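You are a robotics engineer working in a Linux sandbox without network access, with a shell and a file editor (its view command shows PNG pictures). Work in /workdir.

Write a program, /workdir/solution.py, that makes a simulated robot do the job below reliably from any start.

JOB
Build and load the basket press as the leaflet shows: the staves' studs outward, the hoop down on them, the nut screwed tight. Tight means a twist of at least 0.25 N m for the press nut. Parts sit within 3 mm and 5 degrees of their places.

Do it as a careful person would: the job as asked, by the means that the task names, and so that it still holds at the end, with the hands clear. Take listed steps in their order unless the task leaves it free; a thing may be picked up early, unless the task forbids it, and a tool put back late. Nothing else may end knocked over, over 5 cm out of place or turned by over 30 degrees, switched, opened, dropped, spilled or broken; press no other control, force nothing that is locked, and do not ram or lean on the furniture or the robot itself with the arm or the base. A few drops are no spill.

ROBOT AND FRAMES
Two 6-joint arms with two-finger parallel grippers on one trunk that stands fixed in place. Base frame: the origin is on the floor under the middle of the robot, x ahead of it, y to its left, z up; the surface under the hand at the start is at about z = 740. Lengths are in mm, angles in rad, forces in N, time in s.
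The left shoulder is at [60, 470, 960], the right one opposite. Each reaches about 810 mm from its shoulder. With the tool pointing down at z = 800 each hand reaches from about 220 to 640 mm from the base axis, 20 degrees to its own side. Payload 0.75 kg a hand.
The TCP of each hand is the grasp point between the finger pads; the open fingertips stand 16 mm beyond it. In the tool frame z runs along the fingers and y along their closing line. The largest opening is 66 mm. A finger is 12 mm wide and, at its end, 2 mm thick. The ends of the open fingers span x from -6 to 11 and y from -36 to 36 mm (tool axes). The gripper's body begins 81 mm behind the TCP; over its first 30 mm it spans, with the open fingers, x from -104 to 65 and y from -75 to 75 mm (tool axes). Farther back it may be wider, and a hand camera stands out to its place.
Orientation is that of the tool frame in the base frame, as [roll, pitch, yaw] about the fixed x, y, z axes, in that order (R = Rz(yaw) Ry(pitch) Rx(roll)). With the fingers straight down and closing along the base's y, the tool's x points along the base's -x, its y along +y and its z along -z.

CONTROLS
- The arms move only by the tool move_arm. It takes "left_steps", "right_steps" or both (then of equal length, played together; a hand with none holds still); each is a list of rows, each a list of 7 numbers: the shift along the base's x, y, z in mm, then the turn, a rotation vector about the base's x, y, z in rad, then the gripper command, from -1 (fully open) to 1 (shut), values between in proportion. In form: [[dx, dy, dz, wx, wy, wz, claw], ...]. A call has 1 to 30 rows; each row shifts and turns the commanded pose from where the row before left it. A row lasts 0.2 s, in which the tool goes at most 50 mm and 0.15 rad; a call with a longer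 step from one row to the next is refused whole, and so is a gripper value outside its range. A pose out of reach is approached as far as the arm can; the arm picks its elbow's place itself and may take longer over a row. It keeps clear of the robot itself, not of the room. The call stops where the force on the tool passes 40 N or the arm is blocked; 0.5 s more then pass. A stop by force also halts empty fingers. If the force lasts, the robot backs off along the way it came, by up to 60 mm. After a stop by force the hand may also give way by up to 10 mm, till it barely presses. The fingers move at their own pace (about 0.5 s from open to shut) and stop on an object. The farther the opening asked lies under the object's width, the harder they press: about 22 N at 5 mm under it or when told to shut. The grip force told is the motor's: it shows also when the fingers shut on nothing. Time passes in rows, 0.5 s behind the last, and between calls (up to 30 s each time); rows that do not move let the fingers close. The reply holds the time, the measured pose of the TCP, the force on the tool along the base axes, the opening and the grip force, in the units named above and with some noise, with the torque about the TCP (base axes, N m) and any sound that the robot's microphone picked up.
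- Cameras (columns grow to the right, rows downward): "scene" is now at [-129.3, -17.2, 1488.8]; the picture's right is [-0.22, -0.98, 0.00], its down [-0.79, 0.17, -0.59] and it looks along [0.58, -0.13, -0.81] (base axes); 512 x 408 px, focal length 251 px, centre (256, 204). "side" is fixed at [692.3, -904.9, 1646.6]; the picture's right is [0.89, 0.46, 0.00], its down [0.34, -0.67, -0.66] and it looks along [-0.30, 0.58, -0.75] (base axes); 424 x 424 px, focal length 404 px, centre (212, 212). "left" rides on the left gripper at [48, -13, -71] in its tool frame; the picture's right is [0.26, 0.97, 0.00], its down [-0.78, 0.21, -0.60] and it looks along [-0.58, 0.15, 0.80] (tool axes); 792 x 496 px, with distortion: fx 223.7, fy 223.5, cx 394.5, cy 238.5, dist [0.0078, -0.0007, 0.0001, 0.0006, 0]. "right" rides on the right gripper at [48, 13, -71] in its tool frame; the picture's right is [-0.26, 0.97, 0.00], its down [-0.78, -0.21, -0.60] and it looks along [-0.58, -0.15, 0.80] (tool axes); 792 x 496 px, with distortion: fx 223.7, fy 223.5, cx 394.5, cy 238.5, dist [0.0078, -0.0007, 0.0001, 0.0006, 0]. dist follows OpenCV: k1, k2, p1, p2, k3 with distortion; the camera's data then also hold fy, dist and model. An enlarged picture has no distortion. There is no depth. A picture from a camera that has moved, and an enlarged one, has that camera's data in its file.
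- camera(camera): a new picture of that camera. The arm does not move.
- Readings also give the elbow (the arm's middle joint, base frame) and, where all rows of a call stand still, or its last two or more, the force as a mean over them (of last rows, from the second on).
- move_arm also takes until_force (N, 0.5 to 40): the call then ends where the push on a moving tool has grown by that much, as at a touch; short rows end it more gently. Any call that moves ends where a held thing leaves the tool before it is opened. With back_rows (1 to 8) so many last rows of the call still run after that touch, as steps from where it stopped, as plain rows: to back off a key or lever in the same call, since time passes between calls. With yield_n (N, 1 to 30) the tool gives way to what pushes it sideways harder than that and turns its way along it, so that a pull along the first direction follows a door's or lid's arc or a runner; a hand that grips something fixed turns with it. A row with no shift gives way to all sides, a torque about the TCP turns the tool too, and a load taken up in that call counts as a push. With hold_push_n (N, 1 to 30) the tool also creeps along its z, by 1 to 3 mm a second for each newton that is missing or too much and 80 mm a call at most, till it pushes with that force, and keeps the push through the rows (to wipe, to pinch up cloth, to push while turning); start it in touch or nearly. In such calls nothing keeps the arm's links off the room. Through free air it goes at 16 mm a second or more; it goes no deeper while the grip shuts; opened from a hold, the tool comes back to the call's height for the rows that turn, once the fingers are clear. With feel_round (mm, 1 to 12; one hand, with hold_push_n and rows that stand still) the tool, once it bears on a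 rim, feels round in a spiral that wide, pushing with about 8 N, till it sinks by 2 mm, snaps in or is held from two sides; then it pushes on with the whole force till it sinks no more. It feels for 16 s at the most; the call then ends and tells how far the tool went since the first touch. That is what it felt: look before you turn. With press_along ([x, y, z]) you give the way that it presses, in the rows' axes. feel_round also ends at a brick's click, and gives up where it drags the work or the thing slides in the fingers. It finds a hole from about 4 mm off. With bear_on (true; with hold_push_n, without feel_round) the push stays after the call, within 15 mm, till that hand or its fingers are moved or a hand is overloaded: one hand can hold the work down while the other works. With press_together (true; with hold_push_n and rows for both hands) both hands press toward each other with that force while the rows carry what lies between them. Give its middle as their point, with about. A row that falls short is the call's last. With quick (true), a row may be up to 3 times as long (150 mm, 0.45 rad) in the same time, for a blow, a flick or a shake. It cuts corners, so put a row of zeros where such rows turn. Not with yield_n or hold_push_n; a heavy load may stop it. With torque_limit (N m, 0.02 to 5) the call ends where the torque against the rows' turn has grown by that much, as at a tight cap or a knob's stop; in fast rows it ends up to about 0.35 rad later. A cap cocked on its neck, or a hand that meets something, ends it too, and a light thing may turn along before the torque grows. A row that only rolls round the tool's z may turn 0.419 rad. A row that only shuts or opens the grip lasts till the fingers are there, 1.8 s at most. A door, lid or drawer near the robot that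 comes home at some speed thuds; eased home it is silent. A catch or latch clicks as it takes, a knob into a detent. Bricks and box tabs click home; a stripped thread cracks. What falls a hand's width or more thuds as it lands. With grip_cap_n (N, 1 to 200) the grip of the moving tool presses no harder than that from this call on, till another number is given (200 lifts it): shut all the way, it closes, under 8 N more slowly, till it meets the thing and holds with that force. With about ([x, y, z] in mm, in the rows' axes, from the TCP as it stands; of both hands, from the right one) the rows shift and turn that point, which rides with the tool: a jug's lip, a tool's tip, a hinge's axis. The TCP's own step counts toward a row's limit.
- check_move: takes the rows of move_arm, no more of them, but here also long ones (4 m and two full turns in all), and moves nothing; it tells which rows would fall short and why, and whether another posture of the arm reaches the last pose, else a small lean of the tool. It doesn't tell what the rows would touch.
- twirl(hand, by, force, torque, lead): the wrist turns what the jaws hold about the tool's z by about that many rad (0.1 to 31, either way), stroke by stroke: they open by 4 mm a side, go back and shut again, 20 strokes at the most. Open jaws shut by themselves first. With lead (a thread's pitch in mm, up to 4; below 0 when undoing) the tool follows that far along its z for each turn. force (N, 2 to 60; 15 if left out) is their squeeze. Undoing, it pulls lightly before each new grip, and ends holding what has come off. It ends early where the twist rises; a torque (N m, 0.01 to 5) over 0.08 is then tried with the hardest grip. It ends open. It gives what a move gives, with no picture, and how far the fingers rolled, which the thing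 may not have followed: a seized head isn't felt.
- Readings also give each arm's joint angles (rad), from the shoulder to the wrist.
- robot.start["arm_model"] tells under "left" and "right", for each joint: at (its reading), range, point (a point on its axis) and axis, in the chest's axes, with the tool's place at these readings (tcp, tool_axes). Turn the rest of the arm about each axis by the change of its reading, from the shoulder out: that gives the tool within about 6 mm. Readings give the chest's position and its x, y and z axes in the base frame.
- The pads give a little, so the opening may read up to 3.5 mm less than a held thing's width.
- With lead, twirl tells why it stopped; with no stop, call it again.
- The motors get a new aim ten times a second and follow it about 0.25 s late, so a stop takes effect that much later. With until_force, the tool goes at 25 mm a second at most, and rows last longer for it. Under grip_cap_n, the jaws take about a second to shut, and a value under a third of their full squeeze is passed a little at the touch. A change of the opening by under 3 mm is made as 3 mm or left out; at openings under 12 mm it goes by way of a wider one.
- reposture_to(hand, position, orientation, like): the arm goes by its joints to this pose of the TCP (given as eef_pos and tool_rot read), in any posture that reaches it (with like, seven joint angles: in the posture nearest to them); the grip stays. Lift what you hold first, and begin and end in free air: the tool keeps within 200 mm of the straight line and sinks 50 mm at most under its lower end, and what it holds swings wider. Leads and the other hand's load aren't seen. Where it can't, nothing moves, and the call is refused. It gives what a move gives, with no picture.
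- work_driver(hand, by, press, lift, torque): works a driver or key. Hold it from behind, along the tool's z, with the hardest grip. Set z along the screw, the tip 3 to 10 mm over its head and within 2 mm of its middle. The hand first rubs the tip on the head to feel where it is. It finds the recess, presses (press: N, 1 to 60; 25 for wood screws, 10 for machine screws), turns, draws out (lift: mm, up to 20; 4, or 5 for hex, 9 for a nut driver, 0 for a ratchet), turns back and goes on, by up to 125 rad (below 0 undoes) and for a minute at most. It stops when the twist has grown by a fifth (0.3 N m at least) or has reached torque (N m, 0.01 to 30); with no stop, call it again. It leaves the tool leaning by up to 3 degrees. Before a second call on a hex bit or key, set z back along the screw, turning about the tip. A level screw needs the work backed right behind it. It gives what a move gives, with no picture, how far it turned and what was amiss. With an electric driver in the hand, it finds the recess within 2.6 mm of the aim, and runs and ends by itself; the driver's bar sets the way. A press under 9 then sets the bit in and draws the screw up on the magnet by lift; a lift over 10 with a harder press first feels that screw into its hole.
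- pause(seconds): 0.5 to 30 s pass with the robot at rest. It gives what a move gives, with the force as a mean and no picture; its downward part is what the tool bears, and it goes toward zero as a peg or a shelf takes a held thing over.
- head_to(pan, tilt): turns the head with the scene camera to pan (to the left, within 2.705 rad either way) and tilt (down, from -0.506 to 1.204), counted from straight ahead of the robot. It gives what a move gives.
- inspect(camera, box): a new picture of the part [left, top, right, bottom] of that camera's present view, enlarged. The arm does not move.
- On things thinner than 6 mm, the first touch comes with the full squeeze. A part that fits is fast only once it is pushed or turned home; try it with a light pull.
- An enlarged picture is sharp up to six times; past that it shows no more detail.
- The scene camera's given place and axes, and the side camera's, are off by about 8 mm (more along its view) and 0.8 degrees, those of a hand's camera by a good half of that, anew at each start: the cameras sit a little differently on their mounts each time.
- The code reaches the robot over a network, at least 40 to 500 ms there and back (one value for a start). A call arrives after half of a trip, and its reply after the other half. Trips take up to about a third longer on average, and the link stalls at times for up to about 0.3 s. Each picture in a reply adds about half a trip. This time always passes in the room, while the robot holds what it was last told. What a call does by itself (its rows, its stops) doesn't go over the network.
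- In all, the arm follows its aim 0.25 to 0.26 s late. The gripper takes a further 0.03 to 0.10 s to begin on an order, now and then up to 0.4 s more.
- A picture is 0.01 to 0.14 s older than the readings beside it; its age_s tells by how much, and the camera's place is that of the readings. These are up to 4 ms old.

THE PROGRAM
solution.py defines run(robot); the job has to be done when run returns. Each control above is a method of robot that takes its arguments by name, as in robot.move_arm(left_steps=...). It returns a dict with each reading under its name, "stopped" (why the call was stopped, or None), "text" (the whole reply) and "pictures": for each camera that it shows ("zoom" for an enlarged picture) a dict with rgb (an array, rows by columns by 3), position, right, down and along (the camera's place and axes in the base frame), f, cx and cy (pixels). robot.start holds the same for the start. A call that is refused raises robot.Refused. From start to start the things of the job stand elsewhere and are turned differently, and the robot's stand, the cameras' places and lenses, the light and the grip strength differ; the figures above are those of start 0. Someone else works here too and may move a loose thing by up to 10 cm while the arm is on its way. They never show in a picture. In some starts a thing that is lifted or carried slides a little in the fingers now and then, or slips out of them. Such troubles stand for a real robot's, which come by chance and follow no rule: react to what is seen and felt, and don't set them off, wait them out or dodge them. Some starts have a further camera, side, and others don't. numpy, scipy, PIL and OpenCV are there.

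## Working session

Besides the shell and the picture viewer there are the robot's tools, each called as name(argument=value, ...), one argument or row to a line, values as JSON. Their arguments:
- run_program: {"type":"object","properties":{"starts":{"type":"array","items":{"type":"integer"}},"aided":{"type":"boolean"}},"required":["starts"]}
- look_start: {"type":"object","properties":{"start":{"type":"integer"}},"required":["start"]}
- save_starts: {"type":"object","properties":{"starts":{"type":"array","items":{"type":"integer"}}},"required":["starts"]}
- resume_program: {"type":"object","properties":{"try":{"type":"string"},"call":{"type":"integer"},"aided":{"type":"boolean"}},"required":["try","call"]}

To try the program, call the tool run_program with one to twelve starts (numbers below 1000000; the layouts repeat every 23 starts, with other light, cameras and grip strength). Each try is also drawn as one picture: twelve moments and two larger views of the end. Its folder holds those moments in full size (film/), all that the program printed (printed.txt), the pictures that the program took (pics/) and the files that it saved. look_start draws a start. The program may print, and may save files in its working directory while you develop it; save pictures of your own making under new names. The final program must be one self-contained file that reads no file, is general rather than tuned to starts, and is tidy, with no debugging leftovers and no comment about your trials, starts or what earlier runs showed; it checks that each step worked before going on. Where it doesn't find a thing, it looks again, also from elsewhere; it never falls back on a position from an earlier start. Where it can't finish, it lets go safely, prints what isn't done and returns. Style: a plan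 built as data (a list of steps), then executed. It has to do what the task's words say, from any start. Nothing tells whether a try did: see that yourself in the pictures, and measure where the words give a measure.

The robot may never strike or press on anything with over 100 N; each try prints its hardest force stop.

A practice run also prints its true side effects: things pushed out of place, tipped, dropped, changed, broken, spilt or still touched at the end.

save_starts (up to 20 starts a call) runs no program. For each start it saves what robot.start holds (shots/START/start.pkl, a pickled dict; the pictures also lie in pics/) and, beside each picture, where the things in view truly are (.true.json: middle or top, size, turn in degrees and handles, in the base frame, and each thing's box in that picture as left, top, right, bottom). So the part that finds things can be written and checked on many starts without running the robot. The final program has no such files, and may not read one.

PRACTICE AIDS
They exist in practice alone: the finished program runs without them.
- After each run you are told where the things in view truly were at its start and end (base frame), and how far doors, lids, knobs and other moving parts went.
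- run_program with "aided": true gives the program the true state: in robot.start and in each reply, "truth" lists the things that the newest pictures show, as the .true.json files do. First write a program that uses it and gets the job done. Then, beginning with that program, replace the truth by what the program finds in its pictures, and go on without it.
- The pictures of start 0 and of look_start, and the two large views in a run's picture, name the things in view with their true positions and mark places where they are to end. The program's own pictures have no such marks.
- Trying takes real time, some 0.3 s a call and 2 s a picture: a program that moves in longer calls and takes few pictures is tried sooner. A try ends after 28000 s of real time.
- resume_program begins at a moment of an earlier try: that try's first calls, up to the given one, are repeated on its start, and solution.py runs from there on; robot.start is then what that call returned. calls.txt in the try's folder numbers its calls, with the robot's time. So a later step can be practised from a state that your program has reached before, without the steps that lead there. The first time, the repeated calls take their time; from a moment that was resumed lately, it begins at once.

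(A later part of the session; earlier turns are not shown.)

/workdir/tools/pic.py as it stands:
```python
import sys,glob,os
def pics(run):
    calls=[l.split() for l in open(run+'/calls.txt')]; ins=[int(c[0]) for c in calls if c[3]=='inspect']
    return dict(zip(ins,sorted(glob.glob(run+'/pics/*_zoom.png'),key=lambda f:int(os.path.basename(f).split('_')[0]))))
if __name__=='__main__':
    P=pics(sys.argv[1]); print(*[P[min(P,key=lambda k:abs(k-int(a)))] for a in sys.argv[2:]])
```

```bash
cd /workdir; cat src/5_arms.py src/6_rig.py
```

```text
# ---------------------------------------------------------------- the robot's cameras and arms

WIDEST = 66.0
JOINT_LOW = np.array([-2.0, -1.6, 0.42, -2.2, 0.2, -3.0])
JOINT_HIGH = np.array([2.0, 1.19, 2.9, 2.2, 2.12, 3.0])
DECK = Bulk([cuboid(-240, 177, -608, 608, 770, 835)])
FINGER = Bulk([[(x, y, z) for x0, x1, y0, y1, z in ((-0.5, 10, 0, 2.2, 16), (-17, 21, 5.8, 26.5, -38))
                for x in (x0, x1) for y in (y0, y1)], cuboid(-23, 25, 6, 26.5, -82, -38)])
PALM = Bulk([cuboid(-36, 32, -75, 75, -112, -81), cuboid(-112, -55, -23, 23, -140, -92),
             cuboid(-60, 30, -28, 28, -228, -112)])
FOREARM = Bulk([cuboid(-32, 32, -48, 48, 140, 325), cuboid(-25, 25, -32, 32, -25, 140)])
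UPPER_ARM = Bulk([cuboid(-22, 22, -40, 40, 0, 240), cuboid(-25, 85, -52, 52, 240, 330)])
SKIN = np.array([(x, y, z) for z in (16, 10, 3, -5, -13, -21, -29, -38, -48, -58, -70)
                 for x in np.linspace(np.interp(-z, (-16, 58), (-0.5, -23)), np.interp(-z, (-16, 50), (10, 24)), 5)
                 for y in (np.interp(-z, (-16, 58), (0, 7)), np.interp(-z, (-16, 38), (2.2, 26.5)))])
HAND_BALLS = np.array([(x, y, -97, 17) for x in (-20, 16) for y in range(-60, 61, 15)]
                      + [(-82, 0, -116, 31), (-48, 0, -122, 18), (40, 0, -95, 14)]
                      + [(0, 0, z, 33) for z in (-130, -155, -180, -205)])
ARM_BALLS = np.array([(0, 0, z, 50 if z > 140 else 35) for z in range(20, 301, 28)])


def fingers(tool, opening, margin):
    return [(FINGER, tool @ np.diag([1.0, side, 1, 1]) @ shift(y=opening / 2), margin) for side in (1, -1)]


def camera_pose(picture):
    u, _, vt = np.linalg.svd(np.array([picture[key] for key in ("right", "down", "along")]).T)
    return pose(u @ vt, picture["position"])


def burden(q):
    """How heavily the arm's weight bears on each joint, about 1 at the most."""
    upper, fore, hand = np.moveaxis(np.sin(np.cumsum(q[..., [1, 2, 4]], -1) + (0.2, 0, 0)), -1, 0)
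    return np.stack(np.broadcast_arrays(0, upper + 0.6 * fore, fore, 0, hand, 0), -1)


class Lag:
    """How far an arm's readings come to rest from their aim: a linear model that is learnt from its moves.

    Its unknowns are the aim's own error (shift and turn), a part that holds only nearby, and each
    joint's sag, friction, and friction under load.
    """

    usual = np.array([(0, 0, 0, 0, 0, 0), (0, 0, 0, 0, 0, 0), (0, 19, 6, 0, 5, 0),
                      (2.2, 2.8, 4, 3.3, 3.5, 3.3), (0, 10, 3, 0, 0, 0)]).ravel() / 1000
    spread = np.array([(3000, 3000, 4000, 8, 8, 8), (1.5, 2, 2, 1.5, 2, 1), (0, 4, 3, 0, 4, 0),
                       (1, 2, 2, 1.5, 2, 1), (0, 3, 1, 0, 1, 0)]).ravel() / 1000
    scatter = np.array([1.5, 2.5, 3, 2.5, 3, 2.5]) / 1000

    def __init__(self, arm):
        self.arm, self.values, self.covariance = arm, self.usual.copy(), np.diag(self.spread ** 2)

    def terms(self, q, way):
        tool, steps = self.arm.chain(q)[2], np.eye(6) * 1e-4
        nudged = self.arm.unfold(np.vstack([twist(steps[:3]) @ tool, tool @ twist(steps[3:])]))
        slopes = (nudged - self.arm.unfold(tool)).T * 1e4
        return np.hstack([slopes, np.eye(6), *map(np.diag, (burden(q), -way * np.ones(6), -way * np.abs(burden(q))))])

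    def at(self, q, way):
        """The lags at these readings, for joints that come rising (way 1) or falling (-1)."""
        return self.terms(q, way) @ self.values

    def forget(self, part, share):
        """Give up a share of what is known of six of the unknowns."""
        kept = np.where(np.arange(30) // 6 == part, np.sqrt(1 - share), 1)
        self.values = self.usual + kept * (self.values - self.usual)
        self.covariance = np.outer(kept, kept) * self.covariance + np.diag((1 - kept ** 2) * self.spread ** 2)

    def learn(self, moved, most):
        """Note the lags after a move through free air, unless the tool ended over some mm from where it should."""
        arm, way = self.arm, np.sign(moved) * (np.abs(moved) > 0.004)
        self.forget(0, 0.002)
        self.forget(1, min(1, 0.03 + 2 * length(moved[:5])))
        terms = self.terms(arm.q, way)
        miss = arm.q - arm.aim - terms @ self.values
        if length((arm.tool(arm.q - miss * np.abs(way)) - arm.tool())[:3, 3]) < most:
            noise = np.diag(self.scatter ** 2 + (way == 0) * (self.at(arm.q, 1) - self.at(arm.q, 0)) ** 2)
            gain = np.linalg.solve(terms @ self.covariance @ terms.T + noise, terms @ self.covariance).T
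            self.values, self.covariance = self.values + gain @ miss, self.covariance - gain @ terms @ self.covariance
            tool, error = arm.chain(arm.aim)[2], self.values[:6]
            arm.aim = arm.unfold(shift(*error[:3]) @ tool @ twist([0, 0, 0, *error[3:]]))
            self.values[:6] = 0


class Camera:
    """A camera whose told place is off by errors that are estimated from pictures."""

    spread = np.array([8, 8, 12, 0.014, 0.014, 0.014])

    def __init__(self, name, start):
        self.name, picture = name, start["pictures"][name]
        self.told = camera_pose(picture)
        self.size = np.array(picture["rgb"].shape[1::-1])
        self.f, self.centre = picture["f"], np.array([picture["cx"], picture["cy"]])
        self.error = np.zeros(len(self.spread))

    def place(self, told, error):
        return told @ twist(error)

    def box(self, points, margin):
        """The part of the picture that shows the points with a margin in mm."""
        local = carry(inv(self.place(self.told, self.error)), points)
        depth = np.maximum(local[:, 2:], 20)
        low, high = (self.f * (local[:, :2] + side * margin) / depth + self.centre for side in (-1, 1))
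        return np.clip(low.min(0), 0, self.size), np.clip(high.max(0), 0, self.size)


class Arm(Camera):
    """An arm with its hand camera. Its errors: base twist, joint offsets, sag, and the camera's mount."""

    spread = np.array([5, 5, 4, 0.003, 0.003, 0.003] + [0.03] * 6 + [0.006] * 3 + [3, 3, 3, 0.007, 0.007, 0.007])

    def __init__(self, name, start):
        super().__init__(name, start)
        self.side = 1 if name == "left" else -1
        self.shoulder = shift(60, 470 * self.side, 960)
        self.mount = np.eye(4)
        self.read(start)
        self.mount = inv(self.told) @ camera_pose(start["pictures"][name])
        self.read(start)
        self.lag = Lag(self)
        self.aim, self.opening = self.q - self.lag.at(self.q, 0), WIDEST
        self.load, self.tried = None, set()
        self.home = shift(260, 400 if name == "left" else -520, 1120) @ DOWN

    def read(self, reply):
        tool = pose(Rotation.from_euler("xyz", reply[self.name + "_tool_rot"]).as_matrix(),
                    reply[self.name + "_eef_pos"])
        self.q, self.told = self.unfold(tool), tool @ self.mount
        self.width, self.force = reply[self.name + "_gripper_width"], np.array(reply[self.name + "_ft_force"])
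        self.torque = reply[self.name + "_ft_torque"][2]

    def chain(self, q):
        """The frames of upper arm, forearm and tool for joint angles, without errors."""
        q = np.moveaxis(q, -1, 0)
        upper = self.shoulder @ turn("z", q[0]) @ turn("y", q[1])
        fore = upper @ shift(59.55, 0, 300) @ turn("y", q[2]) @ turn("z", q[3])
        return upper, fore, fore @ shift(z=300) @ turn("y", q[4]) @ turn("z", q[5]) @ shift(z=199.8)

    def unfold(self, tool):
        """The joint angles for tool poses, without errors; the elbow is straight if they are too far."""
        wrist = tool[..., :3, 3] - 199.8 * tool[..., :3, 2] - self.shoulder[:3, 3]
        upper, crank = np.hypot(59.55, 300), np.arctan2(59.55, 300)
        bend = np.arccos(np.clip((length(wrist) ** 2 - upper ** 2 - 300 ** 2) / (600 * upper), -1, 1))
        q1 = np.arctan2(wrist[..., 1], wrist[..., 0])
        q2 = (np.arctan2(length(wrist[..., :2]), wrist[..., 2]) - crank
              - np.arctan2(300 * np.sin(bend), upper + 300 * np.cos(bend)))
        rest = inv(turn("z", q1) @ turn("y", q2 + bend + crank)) @ tool
        return np.stack([q1, q2, bend + crank, np.arctan2(rest[..., 1, 2], rest[..., 0, 2]),
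                         np.arccos(np.clip(rest[..., 2, 2], -1, 1)),
                         np.arctan2(rest[..., 2, 1], -rest[..., 2, 0])], -1)

    @staticmethod
    def offsets(q, error):
        """How far the joints truly stand from their readings."""
        return error[6:12] + burden(q) * (0, error[12], error[13], 0, error[14], 0)

    def links(self, q, error=None):
        error = self.error if error is None else error
        base = self.shoulder @ twist(error[:6]) @ inv(self.shoulder)
        return [base @ frame for frame in self.chain(q + self.offsets(q, error))]

    def tool(self, q=None):
        """Where the tool truly is at these readings, or now."""
        return self.links(self.q if q is None else q)[2]

    def solve(self, tool):
        """The readings at which the tool truly has these poses."""
        q = self.unfold(self.shoulder @ inv(self.shoulder @ twist(self.error[:6])) @ tool)
        return q - self.offsets(q - self.error[6:12], self.error)

    def lens(self):
        """The hand camera's true pose in the tool frame."""
        return twist(self.error[15:]) @ self.mount

    def place(self, told, error):
        return self.links(self.unfold(told @ inv(self.mount)), error)[2] @ twist(error[15:]) @ self.mount

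    def screens(self, margin):
        """The parts of this arm, as things that hide what lies behind them."""
        upper, fore, tool = self.links(self.q)
        return fingers(tool, self.width, margin) + [(PALM, tool, margin), (FOREARM, fore, margin + 5),
                                                    (UPPER_ARM, upper, margin + 5)]

    def balls(self, q, opening):
        """Balls that stand for the hand and forearm: their middles for each row of readings, and radii."""
        _, fore, tool = self.links(q)
        skin = SKIN + (0, opening / 2, 0)
        hand = np.vstack([HAND_BALLS, (*carry(self.lens(), (0, 0, -8)), 15)])
        middles = [carry(tool, skin), carry(tool, skin * (1, -1, 1)), carry(tool, hand[:, :3]),
                   carry(fore, ARM_BALLS[:, :3])]
        return np.concatenate(middles, 1), np.r_[np.zeros(2 * len(SKIN)), hand[:, 3], ARM_BALLS[:, 3]]

    def aim_for(self, q):
        """The aim that should bring the readings to q; a joint that is about there keeps the lag it has."""
        way = q - self.q
        kept = np.clip(self.q - self.aim, self.lag.at(self.q, 1), self.lag.at(self.q, -1))
        return q - kept - np.clip(np.abs(way) / 0.003, 0, 1) * (self.lag.at(q, np.sign(way)) - kept)


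def within_reach(q):
    """How far (rad) the joints are from their limits; negative if they are past them."""
    return np.minimum(q - JOINT_LOW, JOINT_HIGH - q).min(-1)


Sighting = namedtuple("Sighting", "camera told mark seen weights")


class Calibration:
    """Estimates the cameras' and arms' errors, and where the fixed things are, from sightings of those."""

    def __init__(self, cameras):
        self.cameras, self.marks, self.sightings = cameras, {}, []

    def add(self, camera, told, view, mark, fit):
        seen = inv(view.camera) @ fit.motion @ self.marks[mark]
        lever = np.array([untwist(inv(seen) @ twist(step) @ seen) for step in np.diag([0.4] * 3 + [0.0015] * 3)])
        covariance = 2 * fit.covariance + lever.T @ lever + np.diag([0.1] * 3 + [0.002] * 3) ** 2
        self.sightings.append(Sighting(camera, told, mark, seen, np.linalg.inv(np.linalg.cholesky(covariance))))

    def adjust(self):
        spread = np.concatenate([camera.spread for camera in self.cameras] + [(200, 200, 1)] * len(self.marks))
        cuts = np.cumsum([len(camera.spread) for camera in self.cameras])
        groups = [[np.array(column) for column in zip(*[(s.told, list(self.marks).index(s.mark), inv(s.seen), s.weights)
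                                                        for s in self.sightings if s.camera is camera])]
                  for camera in self.cameras]

        def unpack(x):
            *errors, moves = np.split(x * spread, cuts)
            dx, dy, spin = moves.reshape(-1, 3).T
            return errors, np.array(list(self.marks.values())) @ shift(dx, dy) @ turn("z", spin)

        def misses(x):
            errors, marks = unpack(x)
            found = [x]
            for camera, error, group in zip(self.cameras, errors, groups):
                if group:
                    told, mark, unseen, weights = group
                    found.append((weights @ untwist(unseen @ inv(camera.place(told, error)) @ marks[mark])[..., None]))
            return np.concatenate(found, axis=None)

        first = np.concatenate([camera.error for camera in self.cameras] + [np.zeros(3 * len(self.marks))]) / spread
        best = least_squares(misses, first, loss="soft_l1", f_scale=1.5, ftol=1e-4, max_nfev=25)
        errors, marks = unpack(best.x)
        for camera, error in zip(self.cameras, errors):
            camera.error = error
        self.marks = dict(zip(self.marks, marks))
        self.residual = best.fun[len(spread):].reshape(-1, 6)


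class Trouble(Exception):
    """A step did not go as planned."""


class Rig:
    """The robot: its moves, in calibrated terms, and its pictures."""

    def __init__(self, robot):
        self.robot = robot
        self.scene = Camera("scene", robot.start)
        self.right, self.left = self.arms = [Arm(name, robot.start) for name in ("right", "left")]
        self.calibration = Calibration([self.scene, *self.arms])

    def play(self, arm, aims, opening=None, **options):
        """Send a list of joint aims as rows; tells why the arm was stopped, if it was."""
        arm.opening = arm.opening if opening is None else min(opening, WIDEST)
        first = untwist(inv(arm.chain(arm.aim)[2]) @ arm.chain(aims[0])[2])
        aims = [*np.linspace(arm.aim, aims[0], 2 + int(max(length(first[:3]) / 30, length(first[3:]) / 0.13))), *aims[1:]]
        tools = arm.chain(np.array(aims))[2]
        rows = np.c_[np.diff(tools[:, :3, 3], axis=0), untwist(tools[1:] @ inv(tools[:-1]))[:, 3:],
                     np.full(len(aims) - 1, 1 - 2 * arm.opening / WIDEST)]
        for first in range(0, len(rows), 30):
            reply = self.robot.move_arm(**{arm.name + "_steps": rows[first:first + 30].tolist()}, **options)
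            arm.read(reply)
            if reply["stopped"]:
                arm.aim = arm.q
                arm.lag.forget(0, 0.5)
                return reply["stopped"]
        arm.aim = aims[-1]
        return None

    def sweep(self, arm, stops, opening=None):
        """Go by the joints through a list of readings, easing into each."""
        aims, before = [arm.aim], arm.q
        for q in stops:
            goal = q - arm.lag.at(q, np.sign(q - before))
            tools = arm.chain(np.linspace(aims[-1], goal, 9))[2]
            steps = untwist(inv(tools[:-1]) @ tools[1:])
            count = int(12 * max(length(steps[:, :3]).max() / 42, length(steps[:, 3:]).max() / 0.135)) + 2
            ease = np.arange(1, count + 1)[:, None] / count
            aims += list(aims[-1] + (goal - aims[-1]) * ease ** 2 * (3 - 2 * ease))
            way, before = q - before, q
        stopped = self.play(arm, aims[1:] + aims[-1:], opening)
        if stopped:
            raise Trouble(f"the {arm.name} arm was stopped on its way: {stopped}")
        arm.lag.learn(way, 60)

    def glide(self, arm, tool, step=8.0, free=True, opening=None, **options):
        """Move the tool in a straight line; free tells that it is to touch nothing."""
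        start, before = arm.tool(), arm.q
        whole = untwist(inv(start) @ tool)
        count = int(max(length(whole[:3]) / step, length(whole[3:]) / (0.012 * step))) + 1
        path = arm.solve(start @ twist(whole * np.arange(1, count + 1)[:, None] / count))
        aims = path + arm.aim_for(path[-1]) - path[-1]
        stopped = self.play(arm, [*aims, aims[-1]], opening, **options)
        if free and not stopped:
            arm.lag.learn(path[-1] - before, 6)
        return stopped

    def settle(self, arm, tool, point, sideways, upright=2.0, step=8.0):
        """Bring a point of the tool to within some mm of where it is in that pose; tells if it got there."""
        for left in range(5, -1, -1):
            miss = carry(arm.tool(), point) - carry(tool, point)
            if length(miss[:2]) < sideways and abs(miss[2]) < upright:
                return True
            if left:
                self.glide(arm, tool, step)
        return False

    def lower(self, arm, tool):
        """Go down to a pose in short stages, till the hand is there or is held up."""
        for height in [*np.arange(arm.tool()[2, 3] - tool[2, 3] - 6, 0, -6), -2]:
            stage = shift(z=height) @ tool
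            if self.glide(arm, stage, step=3, free=False) or arm.tool()[2, 3] > stage[2, 3] + 4.5:
                return

    def relax(self, arm):
        """Stop pressing on what the hand touches."""
        self.play(arm, [arm.q - arm.lag.at(arm.q, 0)])

    def grip(self, arm, opening):
        self.play(arm, [arm.aim], opening)

    def shoot(self, camera, low, high):
        """An enlarged picture of a box in a camera's view."""
        zoom = np.clip((camera.size / np.maximum(high - low, 1)).min(), 1, 6)
        half = camera.size / zoom / 2
        middle = np.clip((low + high) / 2, half, camera.size - half)
        box = np.r_[middle - half, middle + half].round().astype(int).tolist()
        picture = self.robot.inspect(camera=camera.name, box=box)["pictures"]["zoom"]
        camera.told = camera_pose(picture)
        screens = [(DECK, SAME, 3)]
        for arm in self.arms:
            screens += arm.screens(1.5)[:2] if arm is camera else arm.screens(6)
        return View(picture["rgb"], picture["f"], (picture["cx"] - 0.5, picture["cy"] - 0.5),
                    camera.place(camera.told, camera.error), screens)

    def look(self, camera, points, margin=12):
        return self.shoot(camera, *camera.box(points, margin))

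    def mosaic(self, camera, low, zoom, columns, rows):
        """A view that is joined from enlarged tiles."""
        tile = camera.size / zoom
        tiles = [[self.shoot(camera, low + tile * (i, j), low + tile * (i + 1, j + 1)) for i in range(columns)]
                 for j in range(rows)]
        first = tiles[0][0]
        return View(np.vstack([np.hstack([view.rgb for view in row]) for row in tiles]),
                    first.f, first.centre, first.camera, first.screens)

    def panorama(self):
        """The whole bench as the head camera sees it."""
        low, high = self.scene.box(cuboid(170, 800, -850, 520, BENCH, BENCH + 110), 0)
        tile = self.scene.size / 4
        counts = np.ceil((high - low) / tile).astype(int)
        low = np.clip((low + high - counts * tile) / 2, 0, self.scene.size - counts * tile).round()
        return self.mosaic(self.scene, low, 4, *counts)
```

```bash
cd /workdir; cat dev/tracing.py dev/harness.py tools/offl.py tools/brief.sh tools/feasall.sh; ls tools dev runs | head -150
```

```text
"""Dev only: a Job that logs what it does."""
from harness import *
import traceback, copy
class Counting:
    def __init__(s,robot,n=0): s.robot=robot; s.n=n; s.start=robot.start; s.Refused=robot.Refused; s.time=robot.start['time_s']; s.last=None
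    def __getattr__(s,name):
        f=getattr(s.robot,name)
        def call(**k):
            r=f(**k); s.n+=1; s.time=r.get('time_s',s.time)
            if name!='inspect': s.last=r
            if r.get('stopped'): say('   STOPPED',s.n,r['stopped'])
            for line in r['text'].split('\n'):
                if 'sound' in line.lower() or 'hear' in line.lower(): say('   SOUND',s.n,line[:200])
            return r
        return call
FITS=[]
def wrapfit(name):
    f=getattr(core,name)
    def g(views,bodies,frame,spread,*a,**k):
        top=not wrapfit.depth; wrapfit.depth+=1
        try: fit=f(views,bodies,frame,spread,*a,**k)
        finally: wrapfit.depth-=1
        if top and not wrapfit.quiet: FITS.append((views[0] if isinstance(views,list) else views,[(s,fit.motion@w) for s,w in bodies],fit,six(inv(frame)@fit.motion@frame),a[0] if a else ()))
        return fit
    setattr(core,name,g)
wrapfit.depth=0; wrapfit.quiet=False
wrapfit('align'); wrapfit('hunt')
def flush(tag,n):
    if not FITS: return
    imgs={}; txt=[]
    for i,(v,b,fit,m,scr) in enumerate(FITS):
        imgs[id(v)]=overlay(v,b,scr,col=[(0,255,255),(255,255,0),(255,0,255)][i%3],img=imgs.get(id(v))); txt.append('%.2f/%d %s'%(fit.share,fit.count,m.round(1)))
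    for k,im in enumerate(imgs.values()): cv2.imwrite('o%04d%s_%s.jpg'%(n,'abcdefghijklmnopqrstuvwxyz'[k%26] if k else '',tag),im,[cv2.IMWRITE_JPEG_QUALITY,88])
    say('  ',n,tag,' | '.join(txt[:4])); FITS.clear()
class Traced(Job):
    def __init__(s,robot):
        s.robot=Counting(robot); s.resumed=s.restore()
        if not s.resumed: super().__init__(s.robot)
    def dump(s):
        r=s.robot; d={k:v for k,v in s.__dict__.items() if k!='robot'}
        class P(pickle.Pickler):
            def persistent_id(self,o):
                for k,v in SHAPES.items():
                    if o is v: return k
                if isinstance(o,np.ndarray) and o.size>300000: return 'big'
        with open('state_%04d_%.1f.pkl'%(r.n,r.time),'wb') as f: P(f).dump(d)
    def restore(s):
        class U(pickle.Unpickler):
            def persistent_load(self,k): return SHAPES.get(k)
        c=[]
        for f in glob.glob('/workdir/runs/*/state_*.pkl'):
            t=float(f[:-4].split('_')[-1])
            if abs(t-s.robot.time)<1.5 and s.robot.time>0:
                d=U(open(f,'rb')).load(); c.append((max(round(length(a.chain(a.q)[2][:3,3]-s.robot.start[a.name+'_eef_pos'])/3) for a in d['arms']),-os.path.getmtime(f),f,d))
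        if not c: return False
        e,_,f,d=min(c,key=lambda c:c[:2]); say('restored',f,e); s.__dict__.update(d); s.robot.n=int(f.split('_')[-2]); return True
def hook(name,text=None):
    f=getattr(Job,name)
    def g(s,*a,**k):
        top=not hook.depth; hook.depth+=1
        try: r=f(s,*a,**k)
        finally:
            hook.depth-=1
            if top: flush(name,s.robot.n)
        if text: say('     ',text(s,r,*a))
        return r
    setattr(Traced,name,g)
hook.depth=0
hook('locate'); hook('in_hand'); hook('sighting'); hook('confirm',lambda s,r,arm,thing,seat:'sits %s %s'%(r,six(inv(seat)@thing.where).round(1))); hook('gauge',lambda s,r,arm,seat:'off %s held %s w %.1f F %s'%((s.offset(arm,r)*[1,1,1,57.3,57.3,57.3]).round(1),six(arm.load.grasp.pose@arm.load.held).round(1),arm.width,arm.force))
def _choose(s,kind,seat):
    s.dump(); t0=time.time(); m,more=Job.choose(s,kind,seat); g=KINDS[kind].grasps[m.grasp]
    say('==',s.robot.n,kind,seat,m.arm.name,'from',m.thing.where[:3,3].round(),'to',m.goal[:3,3].round(),'more',more,'cost %.1f'%m.cost,'w',g.width,'pad',(g.pose@shift(*PAD))[:3,3].round(),'lean %.0f'%np.degrees(np.arccos(-.9999*(m.goal@g.pose)[2,2])),'swivel %.2f'%m.swivel,'%.1fs'%(time.time()-t0))
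    return m,more
Traced.choose=_choose
def _settle(s,arm,tool,*a,**k):
    n=s.robot.n; r=Job.settle(s,arm,tool,*a,**k)
    if not r: say('      settle',r,s.robot.n-n,six(inv(tool)@arm.tool()).round(1))
    return r
Traced.settle=_settle

_route=core.route
def route2(arm,goal,*a):
    t0=time.time(); r=_route(arm,goal,*a)
    if time.time()-t0>1.5 or r is None or len(r)>3: say('      route',None if r is None else len(r),'%.1fs'%(time.time()-t0))
    return r
core.route=route2

def start_no():
    return int(os.getcwd().split('start')[-1])
def pack(v): return dict(png=cv2.imencode('.png',v.rgb)[1],f=v.f,centre=v.centre,camera=v.camera,screens=v.screens)
def unpack(d): return View(cv2.imdecode(d['png'],1),d['f'],d['centre'],d['camera'],d['screens'])
def names(bodies): return [(next(k for k,v in SHAPES.items() if v is s),w) for s,w in bodies]
_inv=core.inventory; NINV=[0]
def inv2(views,known,wanted,middle,hints=()):
    NINV[0]+=1; t0=time.time()
    pickle.dump(dict(views=[pack(v) for v in views],known=names(known),wanted=wanted),open('stock%d.pkl'%NINV[0],'wb'))
    wrapfit.quiet=True; things,missing=_inv(views,known,wanted,middle,hints); wrapfit.quiet=False
    cv2.imwrite('stock%d.jpg'%NINV[0],overlay(views[0],known+[t.body() for t in things]))
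    T=truth_things(start_no()%23); o=[]
    for t in things:
        u=min(T,key=lambda u:length(u.frame()[:3,3]-t.frame()[:3,3])); e=six(inv(u.where)@t.where); sym=t.kind in('hoop','block','nut')
        if u.kind!=t.kind or length(e[:3])>12 or min(abs(e[5]),abs(abs(e[5])-180) if sym else 999)>5: o.append('%s%s~%s%s'%(t.kind,t.where[:3,3].round(),u.kind,e.round()))
    say('STOCK',NINV[0],len(views),'views missing',missing,'odd',*o,'%.0fs'%(time.time()-t0))
    return things,missing
core.inventory=inv2
def _find(s):
    wrapfit.quiet=True; pan=Job.panorama
    def p2(self):
        v=pan(self); pickle.dump(pack(v),open('pan.pkl','wb')); return v
    Traced.panorama=p2
    try: Job.find_fixtures(s)
    finally: wrapfit.quiet=False; del Traced.panorama
    say('FIX',[(n,six(w)[[0,1,5]].round()) for n,w in names(s.fixtures())])
Traced.find_fixtures=_find
def _cal(s):
    try: Job.calibrate(s)
    finally: say('CAL',len(s.calibration.sightings),'median %.2f'%np.median(np.abs(s.calibration.residual)),'max',np.abs(s.calibration.residual).max(1).round(1),six(s.press)[[0,1,5]])
Traced.calibrate=_cal
def _attempt(s,action,arguments):
    if s.resumed and action in('find_fixtures','calibrate','take_stock') and (s.bench or action=='find_fixtures' or (action=='calibrate' and len(s.calibration.sightings)>10)): return True
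    say('##',s.robot.n,action,*arguments,'t=%.0f'%s.robot.time); s.dump()
    return Job.attempt(s,action,arguments)
Traced.attempt=_attempt
def _print(*a):
    say('PRINT',*a)
    if sys.exc_info()[0]: say('    at',' < '.join(f.name for f in traceback.extract_tb(sys.exc_info()[2])[::-1] if 'core' in f.filename))
    print(*[str(x)[:90] for x in a])
core.print=_print
def _let_go(s):
    s.dump(); Job.let_go(s)
Traced.let_go=_let_go
def main(robot):
    t0=time.time(); job=Traced(robot)
    try: core.run(robot,job)
    except Exception: say(traceback.format_exc()); raise
    say('END',job.robot.n,'calls t=%.0f real %.0f'%(job.robot.time,time.time()-t0))

def _grip(s,arm,opening,*a):
    Job.grip(s,arm,opening,*a)
    if opening==0: say('      grip',s.robot.n,'w',arm.width,'F',arm.force)
Traced.grip=_grip
Traced.offset=lambda s,arm,goal: untwist(inv(goal) @ arm.tool() @ arm.load.held)
"""Dev only: cached calibration, truth, logging."""
import sys, pickle, glob, os, time
sys.path[:0]=['/workdir','/workdir/tools']
import numpy as np, cv2
import core
from core import *
np.set_printoptions(precision=2,suppress=True,linewidth=190)
LOGF=None; COUNT=[0]
def say(*a):
    global LOGF
    if LOGF is None: LOGF=open('log.txt','w')
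    print(*a,file=LOGF,flush=True)
def six(m): return untwist(m)*[1,1,1,57.3,57.3,57.3]
def key(start): return tuple(np.round(start['pictures']['scene']['position'],0))+(round(start['pictures']['scene']['f']),)
def cached(rig,start):
    for f in sorted(glob.glob('/workdir/runs/*/survey.pkl')):
        d=pickle.load(open(f,'rb'))
        if key(d['start'])==key(start):
            for c in rig.calibration.cameras:
                c.error=d['errors'][c.name]
                if c.name!='scene': c.mount=Arm(c.name,d['start']).mount; c.read(start)
            rig.calibration.marks=d['marks']; return d
def layout_of(start):
    import json
    best=None
    for s in range(23):
        d=pickle.load(open(f'/workdir/shots/{s}/start.pkl','rb'))
        e=np.abs(np.array(d['left_eef_pos'])-start['left_eef_pos']).sum()+np.abs(np.array(d['right_eef_pos'])-start['right_eef_pos']).sum()
        if best is None or e<best[0]: best=(e,s)
    return best[1]
def true_pose(t):
    n=t['name'].split()[1]; x,y,z=t['centre']
    W=shift(x,y,t['foot_top_z'][0])@turn('z',np.radians(t['yaw']))
    if n=='stave':
        if t['tilt']>45: W=W@turn('z',np.pi)@KINDS['stave'].rests[1]
        else: W=W@turn('z',np.pi)@shift(0,-2.5,0)
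    return n,W
def truth_things(s):
    from truth import truth
    return [Thing(*true_pose(t)) for t in truth(s)]
def overlay(view,bodies,screens=(),col=(0,255,255),img=None):
    if img is None:
        img=view.rgb[...,::-1].astype(float); img=np.clip(img*np.clip(115/np.median(img[...,1]),1,3),0,255).astype(np.uint8).copy()
    for k,(sh,W) in enumerate(bodies):
        for p in sight(view,sh,W,[(s,w,0) for j,(s,w) in enumerate(bodies) if j!=k]+list(screens),3000)[1]:
            cv2.circle(img,tuple((p*16).round().astype(int)),10,col,-1,cv2.LINE_AA,4)
    return img
def save(tag,img):
    COUNT[0]+=1; cv2.imwrite('o%03d_%s.jpg'%(COUNT[0],tag),img,[cv2.IMWRITE_JPEG_QUALITY,90]); return COUNT[0]
def bench(job):
    pts=np.vstack([t.corners() for t in job.things]+[carry(W,s.corners) for s,W in job.fixtures()])
    job.bench=Bulk([prism(pts[:,:2],BENCH-100,BENCH+100)])
"""Offline: a job from a state dump, and views from saved pictures."""
import sys,json; sys.path[:0]=['/workdir/dev','/workdir/tools']
from harness import *
from pic import pics
def state(run,call):
    class U(pickle.Unpickler):
        def persistent_load(self,k): return SHAPES.get(k)
    f=max((f for f in glob.glob(run+'/state_*.pkl') if int(f.split('_')[-2])<=call),key=lambda f:int(f.split('_')[-2]))
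    job=Job.__new__(Job); job.__dict__.update(U(open(f,'rb')).load()); return job
def view_at(job,arm,run,call,width):
    P=pics(run); f=P[min(P,key=lambda k:abs(k-call))]; d=json.load(open(f[:-4]+'.json'))
    arm.told=camera_pose({k:np.array(d[k]) for k in('right','down','along','position')}); arm.q=arm.unfold(arm.told@inv(arm.mount)); arm.width=width
    return View(cv2.imread(f)[...,::-1].copy(),d['f'],(d['cx']-.5,d['cy']-.5),arm.place(arm.told,arm.error),arm.screens(1.5)[:2])
#!/bin/bash
# brief.sh RUNDIR... : the notable lines of logs
for d in "$@"; do echo "--- $d"; grep -E "^STOCK|^PRINT|^    at|^END|STOPPED|SOUND|sits False|Error|route None" $d/log.txt | grep -vE "missing \[\] odd [0-9]+s" | cut -c1-${W:-190}; done
cd /workdir; export OMP_NUM_THREADS=1 OPENBLAS_NUM_THREADS=1; (python3 tools/feas.py 0 1 2 3 4 5 6 7 8 9 10 11 > /tmp/f1 2>&1 & python3 tools/feas.py 12 13 14 15 16 17 18 19 20 21 22 > /tmp/f2 2>&1; wait); cat /tmp/f1 /tmp/f2
dev:
__pycache__
b1.pkl
b2.pkl
bundle.py
cams0.pkl
draw.py
f0.py
f1.py
f2.py
f3.py
f4.py
f5.py
g0.py
g1.py
g2.py
g3.py
g4.py
g5.py
g6.py
geo.py
harness.py
kin.py
par.py
rig0.py
tracing.py
wrapper.py

runs:
003_start0
004_start0
005_start8
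006_start0
007_start0
008_start0
009_start0
010_start0
010_start21
010_start5
010_start8
011_start0
012_start0
013_start0
014_start0
015_start0
016_start0
017_start23
017_start24
017_start28
018_start24
018_start27
018_start28
018_start29
019_start0
019_start29
020_start29
021_start29
022_start50
022_start52
022_start54
022_start55
022_start58
022_start60
023_start52
023_start54
023_start55
023_start58

tools:
__pycache__
brief.sh
build.sh
det.py
ed.py
feas.py
feasall.sh
mont.py
offl.py
pic.py
reach0.py
shares.py
stock.py
truth.py
```

```bash
cd /workdir; sed -n '/^## .* fill parcel/,$p' runs/023_start55/log.txt | cut -c1-210 | head -70
```

```text
## 97 fill parcel 1 t=221
== 97 parcel 1 right from [397.  49. 740.] to [ 503. -155.  790.] more 0 cost 1.6 w 36.4 pad [15.  0. 71.] lean 30 swivel 0.00 1.3s
   102 locate 0.76/122 [-0.4  0.3 -0.2  0.9  0.2  0.1]
      grip 107 w 36.3 F [-1.4 -2.4  3.1]
   109 in_hand 0.41/227 [-0.2 -0.2  1.1 -0.3 -0.2 -0.1] | 0.61/62 [ 5.1  1.4  3.4  0.9 -4.2 -1.7] | 0.55/59 [ 7.1  0.2  4.3 -1.5  3.6  3.3] | 0.29/51 [-2.7  3.1 -0.9  0.1  0.2 -3. ]
PRINT Trouble: the parcel is not seen well in the fingers
    at in_hand < pick < fill < attempt
   STOPPED 110 stopped in row 20 (right hand): the held thing left the tool; the commanded pose is now the measured one
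STOCK 2 9 views missing ['parcel'] odd stave[389. -45. 748.]~board[  93.  -91.    8.   39.  -97. -105.] 19s
STOCK 3 17 views missing ['parcel'] odd stave[389. -45. 749.]~board[  93.  -91.    9.   39.  -97. -105.] stave[ 644. -183.  735.]~stave[  6.   1.  -5.   0.   0. -17.] 38s
STOCK 4 16 views missing ['parcel', 'stave'] odd stave[389. -45. 748.]~board[  93.  -91.    8.   40.  -97. -105.] 37s
== 203 parcel 1 left from [352. 281. 740.] to [400.  40. 740.] more 1 cost 3.2 w 36.4 pad [ 0.  0. 71.] lean 1 swivel 0.00 0.9s
   206 locate 0.78/168 [ 0.4  0.1  0.5 -0.1  0.5 -0.1]
      grip 209 w 36.4 F [-0.2  0.3  8.1]
   211 in_hand 0.71/133 [-0.1 -0.7  0.7 -0.5 -1.  -0.3]
   STOPPED 213 stopped in row 17 (left hand): the force on the tool passed its limit at 54 N (the readings are from after the stop); the commanded pose is now the measured one
PRINT Trouble: the left arm was stopped on its way: stopped in row 17 (left hand): the force on the tool passed its limit at 54 N (the readings are from after the stop); the commanded pose is now the measured o
    at sweep < travel < set_down < fill < attempt
STOCK 5 9 views missing ['parcel'] odd stave[390. -45. 748.]~board[  93.  -92.    8.   40.  -97. -105.] 22s
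STOCK 6 17 views missing ['parcel'] odd stave[389. -45. 748.]~board[  93.  -92.    8.   39.  -97. -105.] 40s
STOCK 7 17 views missing ['parcel'] odd stave[389. -45. 748.]~board[  93.  -91.    8.   39.  -97. -105.] 30s
== 333 parcel 1 left from [351. 276. 741.] to [400.  60. 740.] more 1 cost 3.3 w 36.4 pad [ 0.  0. 71.] lean 1 swivel 0.00 0.8s
   336 locate 0.67/174 [ 0.9  1.6 -1.  -0.5 -1.  -0.6]
      grip 339 w 36.3 F [-0.8  1.1  8. ]
   341 in_hand 0.58/181 [-1.2 -0.6  0.2  0.8  0.   0.4]
   344 in_hand 0.61/186 [-0.3  0.6  0.2 -0.2  0.4 -0. ]
   351 locate 0.64/178 [ 0.7  0.2  0.   0.1 -0.5  0.5]
== 351 parcel 1 right from [400.  60. 740.] to [ 503. -155.  790.] more 0 cost 2.2 w 36.4 pad [15.  0. 71.] lean 15 swivel 0.00 0.3s
   355 locate 0.72/116 [ 0.9  0.6  0.1 -0.2  0.1 -0. ]
      grip 358 w 36.3 F [-2.7 -4.9  1.6]
   360 in_hand 0.72/105 [-0.6 -0.2  0.3  0.  -0.5 -0.2]
   364 gauge 0.80/99 [-0.3  0.   3.2 -1.5 -3.3 -0.3] | 0.83/372 [-0.2 -0.2 -0.2  0.1  0.2  0.1]
      off [ 5.4 16.  24.2  1.  -3.9  0. ] held [ 4.8  1.8 -4.4  1.6 -3.8  0.1] w 36.3 F [ 6.6  3.  -2.2]
   370 gauge 0.78/98 [-0.   0.3 -0.2 -0.4 -0.  -0.1] | 0.81/378 [-0.1 -0.2 -0.2  0.   0.2  0. ]
      off [ 0.2  0.2  9.4  0.2 -0.1  0.4] held [ 4.9  2.5 -4.2  2.  -3.8  0.1] w 36.3 F [ 0.6  0.1 -0.1]
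   372 gauge 0.76/105 [ 0.3  0.3  0.2  0.6 -0.7 -0. ] | 0.81/382 [-0.2  0.1 -0.2  0.1  0.1  0. ]
      off [ 0.5 -0.6  0.8 -0.4 -0.4  0.7] held [ 5.4  2.  -4.5  1.4 -4.5  0.4] w 36.3 F [-3.1 -1.3  3. ]
   377 confirm 0.83/374 [-0.1 -0.1  0.1  0.1  0.2 -0. ] | 0.86/156 [ 0.6 -1.9  0.6 -0.  -0.1  0.7]
      sits False [ 0.7 -2.   0.6 -0.  -0.1  0.7]
== 377 parcel 1 right from [ 501. -155.  791.] to [ 503. -155.  790.] more 0 cost 3.8 w 36.4 pad [15.  0. 71.] lean 30 swivel 0.22 0.5s
   380 locate 0.52/211 [ 0.   1.6 -1.3 -0.2 -0.1  0.3]
      grip 383 w 40.7 F [ 0.7 -0.4  5. ]
   385 in_hand 0.23/235 [ 0.1  0.7 -4.2  0.7  0.7  1.8] | 0.30/57 [ 1.4 -2.3  1.8 -1.2 -1.   3. ] | 0.30/64 [ 3.7 -2.   2.9 -0.7  1.2  2.6] | 0.31/67 [ 4.  -2.7  3.7  0.2  3.   0.5]
PRINT Trouble: the parcel is not seen well in the fingers
    at in_hand < pick < fill < attempt
STOCK 8 8 views missing ['parcel'] odd parcel[ 503. -155.  790.]~stave[109.   4.  50.   0.   0.  38.] stave[655. 211. 743.]~stave[  4.  12.   3.  -0.   0. 152.] stave[390. -45. 748.]~board[  93.  -92.    8.   3
STOCK 9 16 views missing ['parcel'] odd stave[390. -45. 748.]~board[  93.  -92.    8.   39.  -97. -105.] parcel[ 502. -155.  790.]~stave[109.   4.  50.   0.   0.  38.] 39s
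STOCK 10 17 views missing ['parcel', 'stave'] odd stave[389. -45. 748.]~board[  93.  -92.    8.   39.  -97. -105.] parcel[ 503. -155.  790.]~stave[109.   4.  50.   0.   0.  38.] 39s
== 500 parcel 1 right from [ 503. -155.  790.] to [ 503. -155.  790.] more 0 cost 4.4 w 36.4 pad [15.  0. 71.] lean 45 swivel 0.22 0.8s
   503 locate 0.62/229 [0.  1.  0.3 0.  0.2 0.2]
      grip 507 w 40.1 F [-3.7 -1.1  0.9]
   509 in_hand 0.41/202 [ 0.9  0.5 -0.3  4.4  4.1  3.1] | 0.31/52 [-0.7 -2.1 -0.3 -0.5 -0.9  1.8] | 0.29/55 [ 0.9 -1.8 -3.1 -0.  -2.1  2.1] | 0.22/58 [ 0.  -1.6  0.1  0.2 -0.1  0.2]
   511 gauge 0.51/215 [-0.  -0.1 -0.1 -0.2  0.  -0.1] | 0.37/74 [ 3.1  1.9  0.6 -0.1  1.   0.6] | 0.23/64 [ 3.7  0.8 -2.4  0.   0.6 -0.7] | 0.20/67 [ 4.6 -0.6 -1.5  0.2  0.2 -0.2]
      off [ 1.  14.7 31.  -0.  -0.5  0.4] held [ 0.1  3.7 -0.4  0.5 -1.  -8.9] w 39.3 F [ 1.3 -0.1 -4.9]
   516 gauge 0.52/191 [-0.7 -0.4  0.9  0.4  0.2  0.5] | 0.40/72 [ 2.9  2.1 -1.3  0.2 -3.1 -0.2] | 0.37/65 [ 4.3  1.7 -4.4 -0.3  2.   0.4] | 0.24/64 [ 4.7 -1.3 -0.6  0.2 -0.   1. ]
      off [-0.4 -1.   8.1 -0.2 -0.3 -0.6] held [-0.8  4.2 -0.6  0.5 -1.2 -9.6] w 39.2 F [ 0.1  0.6 -0.3]
   518 gauge 0.51/174 [ 0.3  0.3  0.  -0.1 -0.3 -0.1] | 0.39/71 [ 4.1  2.6  0.4  0.1  0.1 -0. ] | 0.40/63 [ 5.6  2.6 -4.9 -0.3  2.2 -0. ] | 0.26/63 [ 6.  -0.6 -0.7  0.1  0.   0.8]
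      off [-0.2  1.   0.4  0.1  0.3 -0.3] held [-0.9  3.9 -0.7  0.5 -1.  -9.6] w 39.0 F [-2.  -1.7  1.2]
   523 confirm 0.79/380 [ 0.   0.   0.3 -0.1  0.2 -0. ] | 0.58/198 [ 0.4  0.6 -0.3  0.1 -0.1  0.5]
      sits True [0.5 0.7 0.  0.  0.  0.5]
## 523 fill parcel 0 t=1240
PRINT Trouble: no parcel can be reached
    at choose < fill < attempt
STOCK 11 9 views missing ['parcel', 'stave'] odd stave[595. 334. 743.]~stave[   2.    6.    3.    1.    1. -180.] stave[389. -45. 748.]~board[  93.  -91.    8.   39.  -97. -105.] 20s
STOCK 12 16 views missing ['parcel', 'stave'] odd stave[389. -45. 748.]~board[  93.  -91.    8.   39.  -97. -105.] 37s
STOCK 13 17 views missing ['parcel'] odd stave[390. -45. 748.]~board[  93.  -92.    8.   39.  -97. -105.] 35s
PRINT Trouble: no parcel can be reached
    at choose < fill < attempt
STOCK 14 9 views missing ['parcel'] odd stave[389. -45. 749.]~board[  93.  -91.    9.   39.  -97. -105.] stave[566. -72. 738.]~stave[ 5.  5. -2.  0. -0. 16.] 20s
STOCK 15 17 views missing ['parcel', 'stave'] odd stave[389. -45. 749.]~board[  94.  -91.    9.   39.  -97. -105.] stave[ 644. -183.  735.]~stave[  6.   1.  -5.  -0.  -0. -17.] 35s
```

View /workdir/runs/023_start55/o0109_in_hand.jpg

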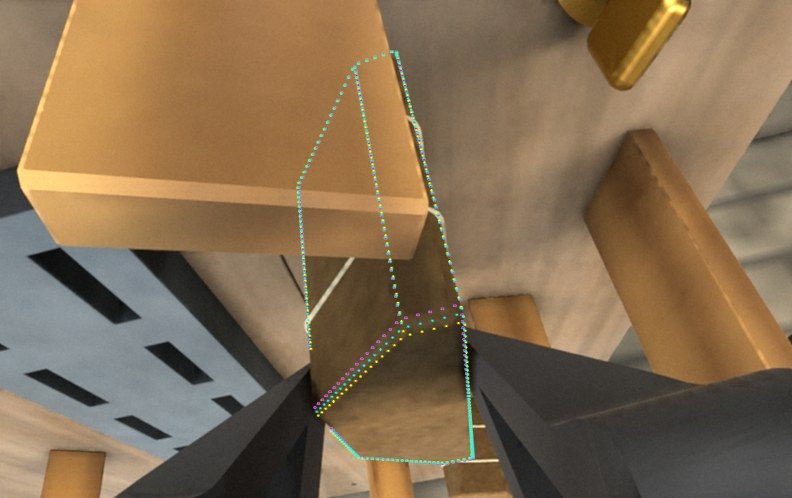

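```bash
cd /workdir; cat > tools/slides.py <<'E'
import sys,re,numpy as np
for d in sys.argv[1:]:
    out=[];kind=None;k=0
    for l in open(d+'/log.txt'):
        if l.startswith('=='): kind=l.split()[2]
        if 'grip ' in l and l.strip().startswith('grip'): k+=1
        m=re.match(r'\s+(\d+) (in_hand|gauge) ([\d.]+)/(\d+) \[([^\]]*)\]',l)
        if m:
            v=np.array(m.group(5).split(),float)
            if np.linalg.norm(v[:3])>2.6 or float(m.group(3))<0.45: out.append('%s#%d@%s%s:%.1f(%s)'%(kind,k,m.group(1),m.group(2)[0],np.linalg.norm(v[:3]),m.group(3)))
        if 'left the tool' in l and 'STOPPED' in l: out.append('OUT:%s#%d'%(kind,k))
    print(d,k,'grips',' '.join(out))
E
python3 tools/slides.py runs/01[6-9]* runs/02[0-3]* 2>&1 | cut -c1-700; sed -n 105,112p runs/023_start55/calls.txt | cut -c1-300; ls runs/023_start55 | grep -v '^o0' | head -30
```

```text
runs/016_start0 12 grips 
runs/017_start23 0 grips 
runs/017_start24 0 grips parcel#0@223i:3.5(0.69) stave#0@348i:3.1(0.66) stave#0@383g:3.2(0.79) stave#0@385g:4.1(0.76)
runs/017_start28 0 grips stave#0@448g:4.8(0.61) stave#0@472g:3.6(0.73) stave#0@499g:2.7(0.69) stave#0@509g:0.0(0.00) stave#0@511g:3.7(0.75) stave#0@527g:0.0(0.00) stave#0@535g:0.0(0.00) stave#0@537g:2.7(0.76) stave#0@542g:0.0(0.00)
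runs/018_start24 33 grips stave#7@304i:2.7(0.74)
runs/018_start27 11 grips parcel#1@172i:4.1(0.60) parcel#1@175g:5.9(0.57) stave#3@242g:4.3(0.80) stave#4@327g:7.2(0.77) stave#4@329g:7.0(0.79) stave#5@364g:3.3(0.72) stave#5@371g:5.1(0.74) stave#5@412g:4.8(0.66) stave#6@450g:4.6(0.74) stave#8@517i:6.5(0.65)
runs/018_start28 16 grips stave#4@237g:2.6(0.80) stave#6@298i:4.9(0.69) stave#8@373i:4.2(0.70) stave#8@376i:6.2(0.76) stave#10@442g:2.6(0.80) stave#14@532i:8.0(0.71) board#16@587g:2.3(0.20) board#16@594g:3.2(0.16) board#16@596g:2.7(0.41) board#16@603g:2.4(0.14) OUT:board#16
runs/018_start29 2 grips 
Traceback (most recent call last):
  File "/workdir/tools/slides.py", line 4, in <module>
    for l in open(d+'/log.txt'):
             ~~~~^^^^^^^^^^^^^^
FileNotFoundError: [Errno 2] No such file or directory: 'runs/019_start0/log.txt'
105 263.1 s move_arm
106 265.3 s move_arm
107 266.8 s move_arm
108 268.4 s move_arm
109 268.6 s inspect
110 273.6 s move_arm
111 275.0 s move_arm
112 275.8 s move_arm
calls.txt
film
film.png
log.txt
pan.pkl
pics
printed.txt
solution.py
state_0000_0.0.pkl
state_0010_9.1.pkl
state_0059_161.5.pkl
state_0097_221.2.pkl
state_0109_268.4.pkl
state_0203_477.2.pkl
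state_0213_538.1.pkl
state_0333_795.1.pkl
state_0351_857.1.pkl
state_0377_913.3.pkl
state_0385_931.9.pkl
state_0500_1172.2.pkl
state_0523_1239.5.pkl
state_0617_1446.0.pkl
state_0707_1678.6.pkl
state_0802_1919.6.pkl
state_0894_2152.4.pkl
stock1.jpg
stock1.pkl
stock10.jpg
stock10.pkl
stock11.jpg
```

```bash
cd /workdir; python3 tools/slides.py runs/019_start29 runs/020* runs/021* runs/022_start50 runs/023* 2>&1 | cut -c1-600; ls runs/023_start55/film; cat runs/023_start55/printed.txt | cut -c1-200 | tail -5
```

```text
Traceback (most recent call last):
  File "/workdir/tools/slides.py", line 4, in <module>
    for l in open(d+'/log.txt'):
             ~~~~^^^^^^^^^^^^^^
FileNotFoundError: [Errno 2] No such file or directory: 'runs/019_start29/log.txt'
00_0s.png
01_48s.png
02_108s.png
03_161s.png
04_279s.png
05_400s.png
06_701s.png
07_991s.png
08_1272s.png
09_1492s.png
10_1873s.png
11_2188s.png
Trouble: no parcel can be reached
Trouble: no parcel can be reached
Trouble: no parcel can be reached
Trouble: no parcel can be reached
Not done: load the parcels; stand the staves in their slots, studs outward; lower the hoop onto the 
```

```bash
cd /workdir; python3 tools/slides.py runs/020* runs/021* runs/022_start50 runs/023* 2>&1 | cut -c1-600
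```

```text
runs/020_start29 0 grips 
runs/021_start29 0 grips 
runs/022_start50 35 grips stave#6@288i:3.3(0.67) stave#9@425i:3.9(0.56) stave#10@463g:4.1(0.69) stave#10@469g:4.4(0.68)
runs/023_start52 35 grips stave#8@298i:3.8(0.69) stave#9@329i:3.1(0.67) stave#11@381g:2.7(0.82) block#22@678i:2.6(0.85)
runs/023_start54 38 grips stave#8@281i:3.1(0.66) stave#9@299i:3.6(0.77)
runs/023_start55 6 grips parcel#1@109i:1.1(0.41) OUT:parcel#1 parcel#4@364g:3.2(0.80) parcel#5@385i:4.3(0.23) parcel#6@509i:1.1(0.41)
runs/023_start58 12 grips parcel#2@132i:2.8(0.55) stave#6@225i:4.9(0.71) stave#10@339i:2.6(0.74)
```

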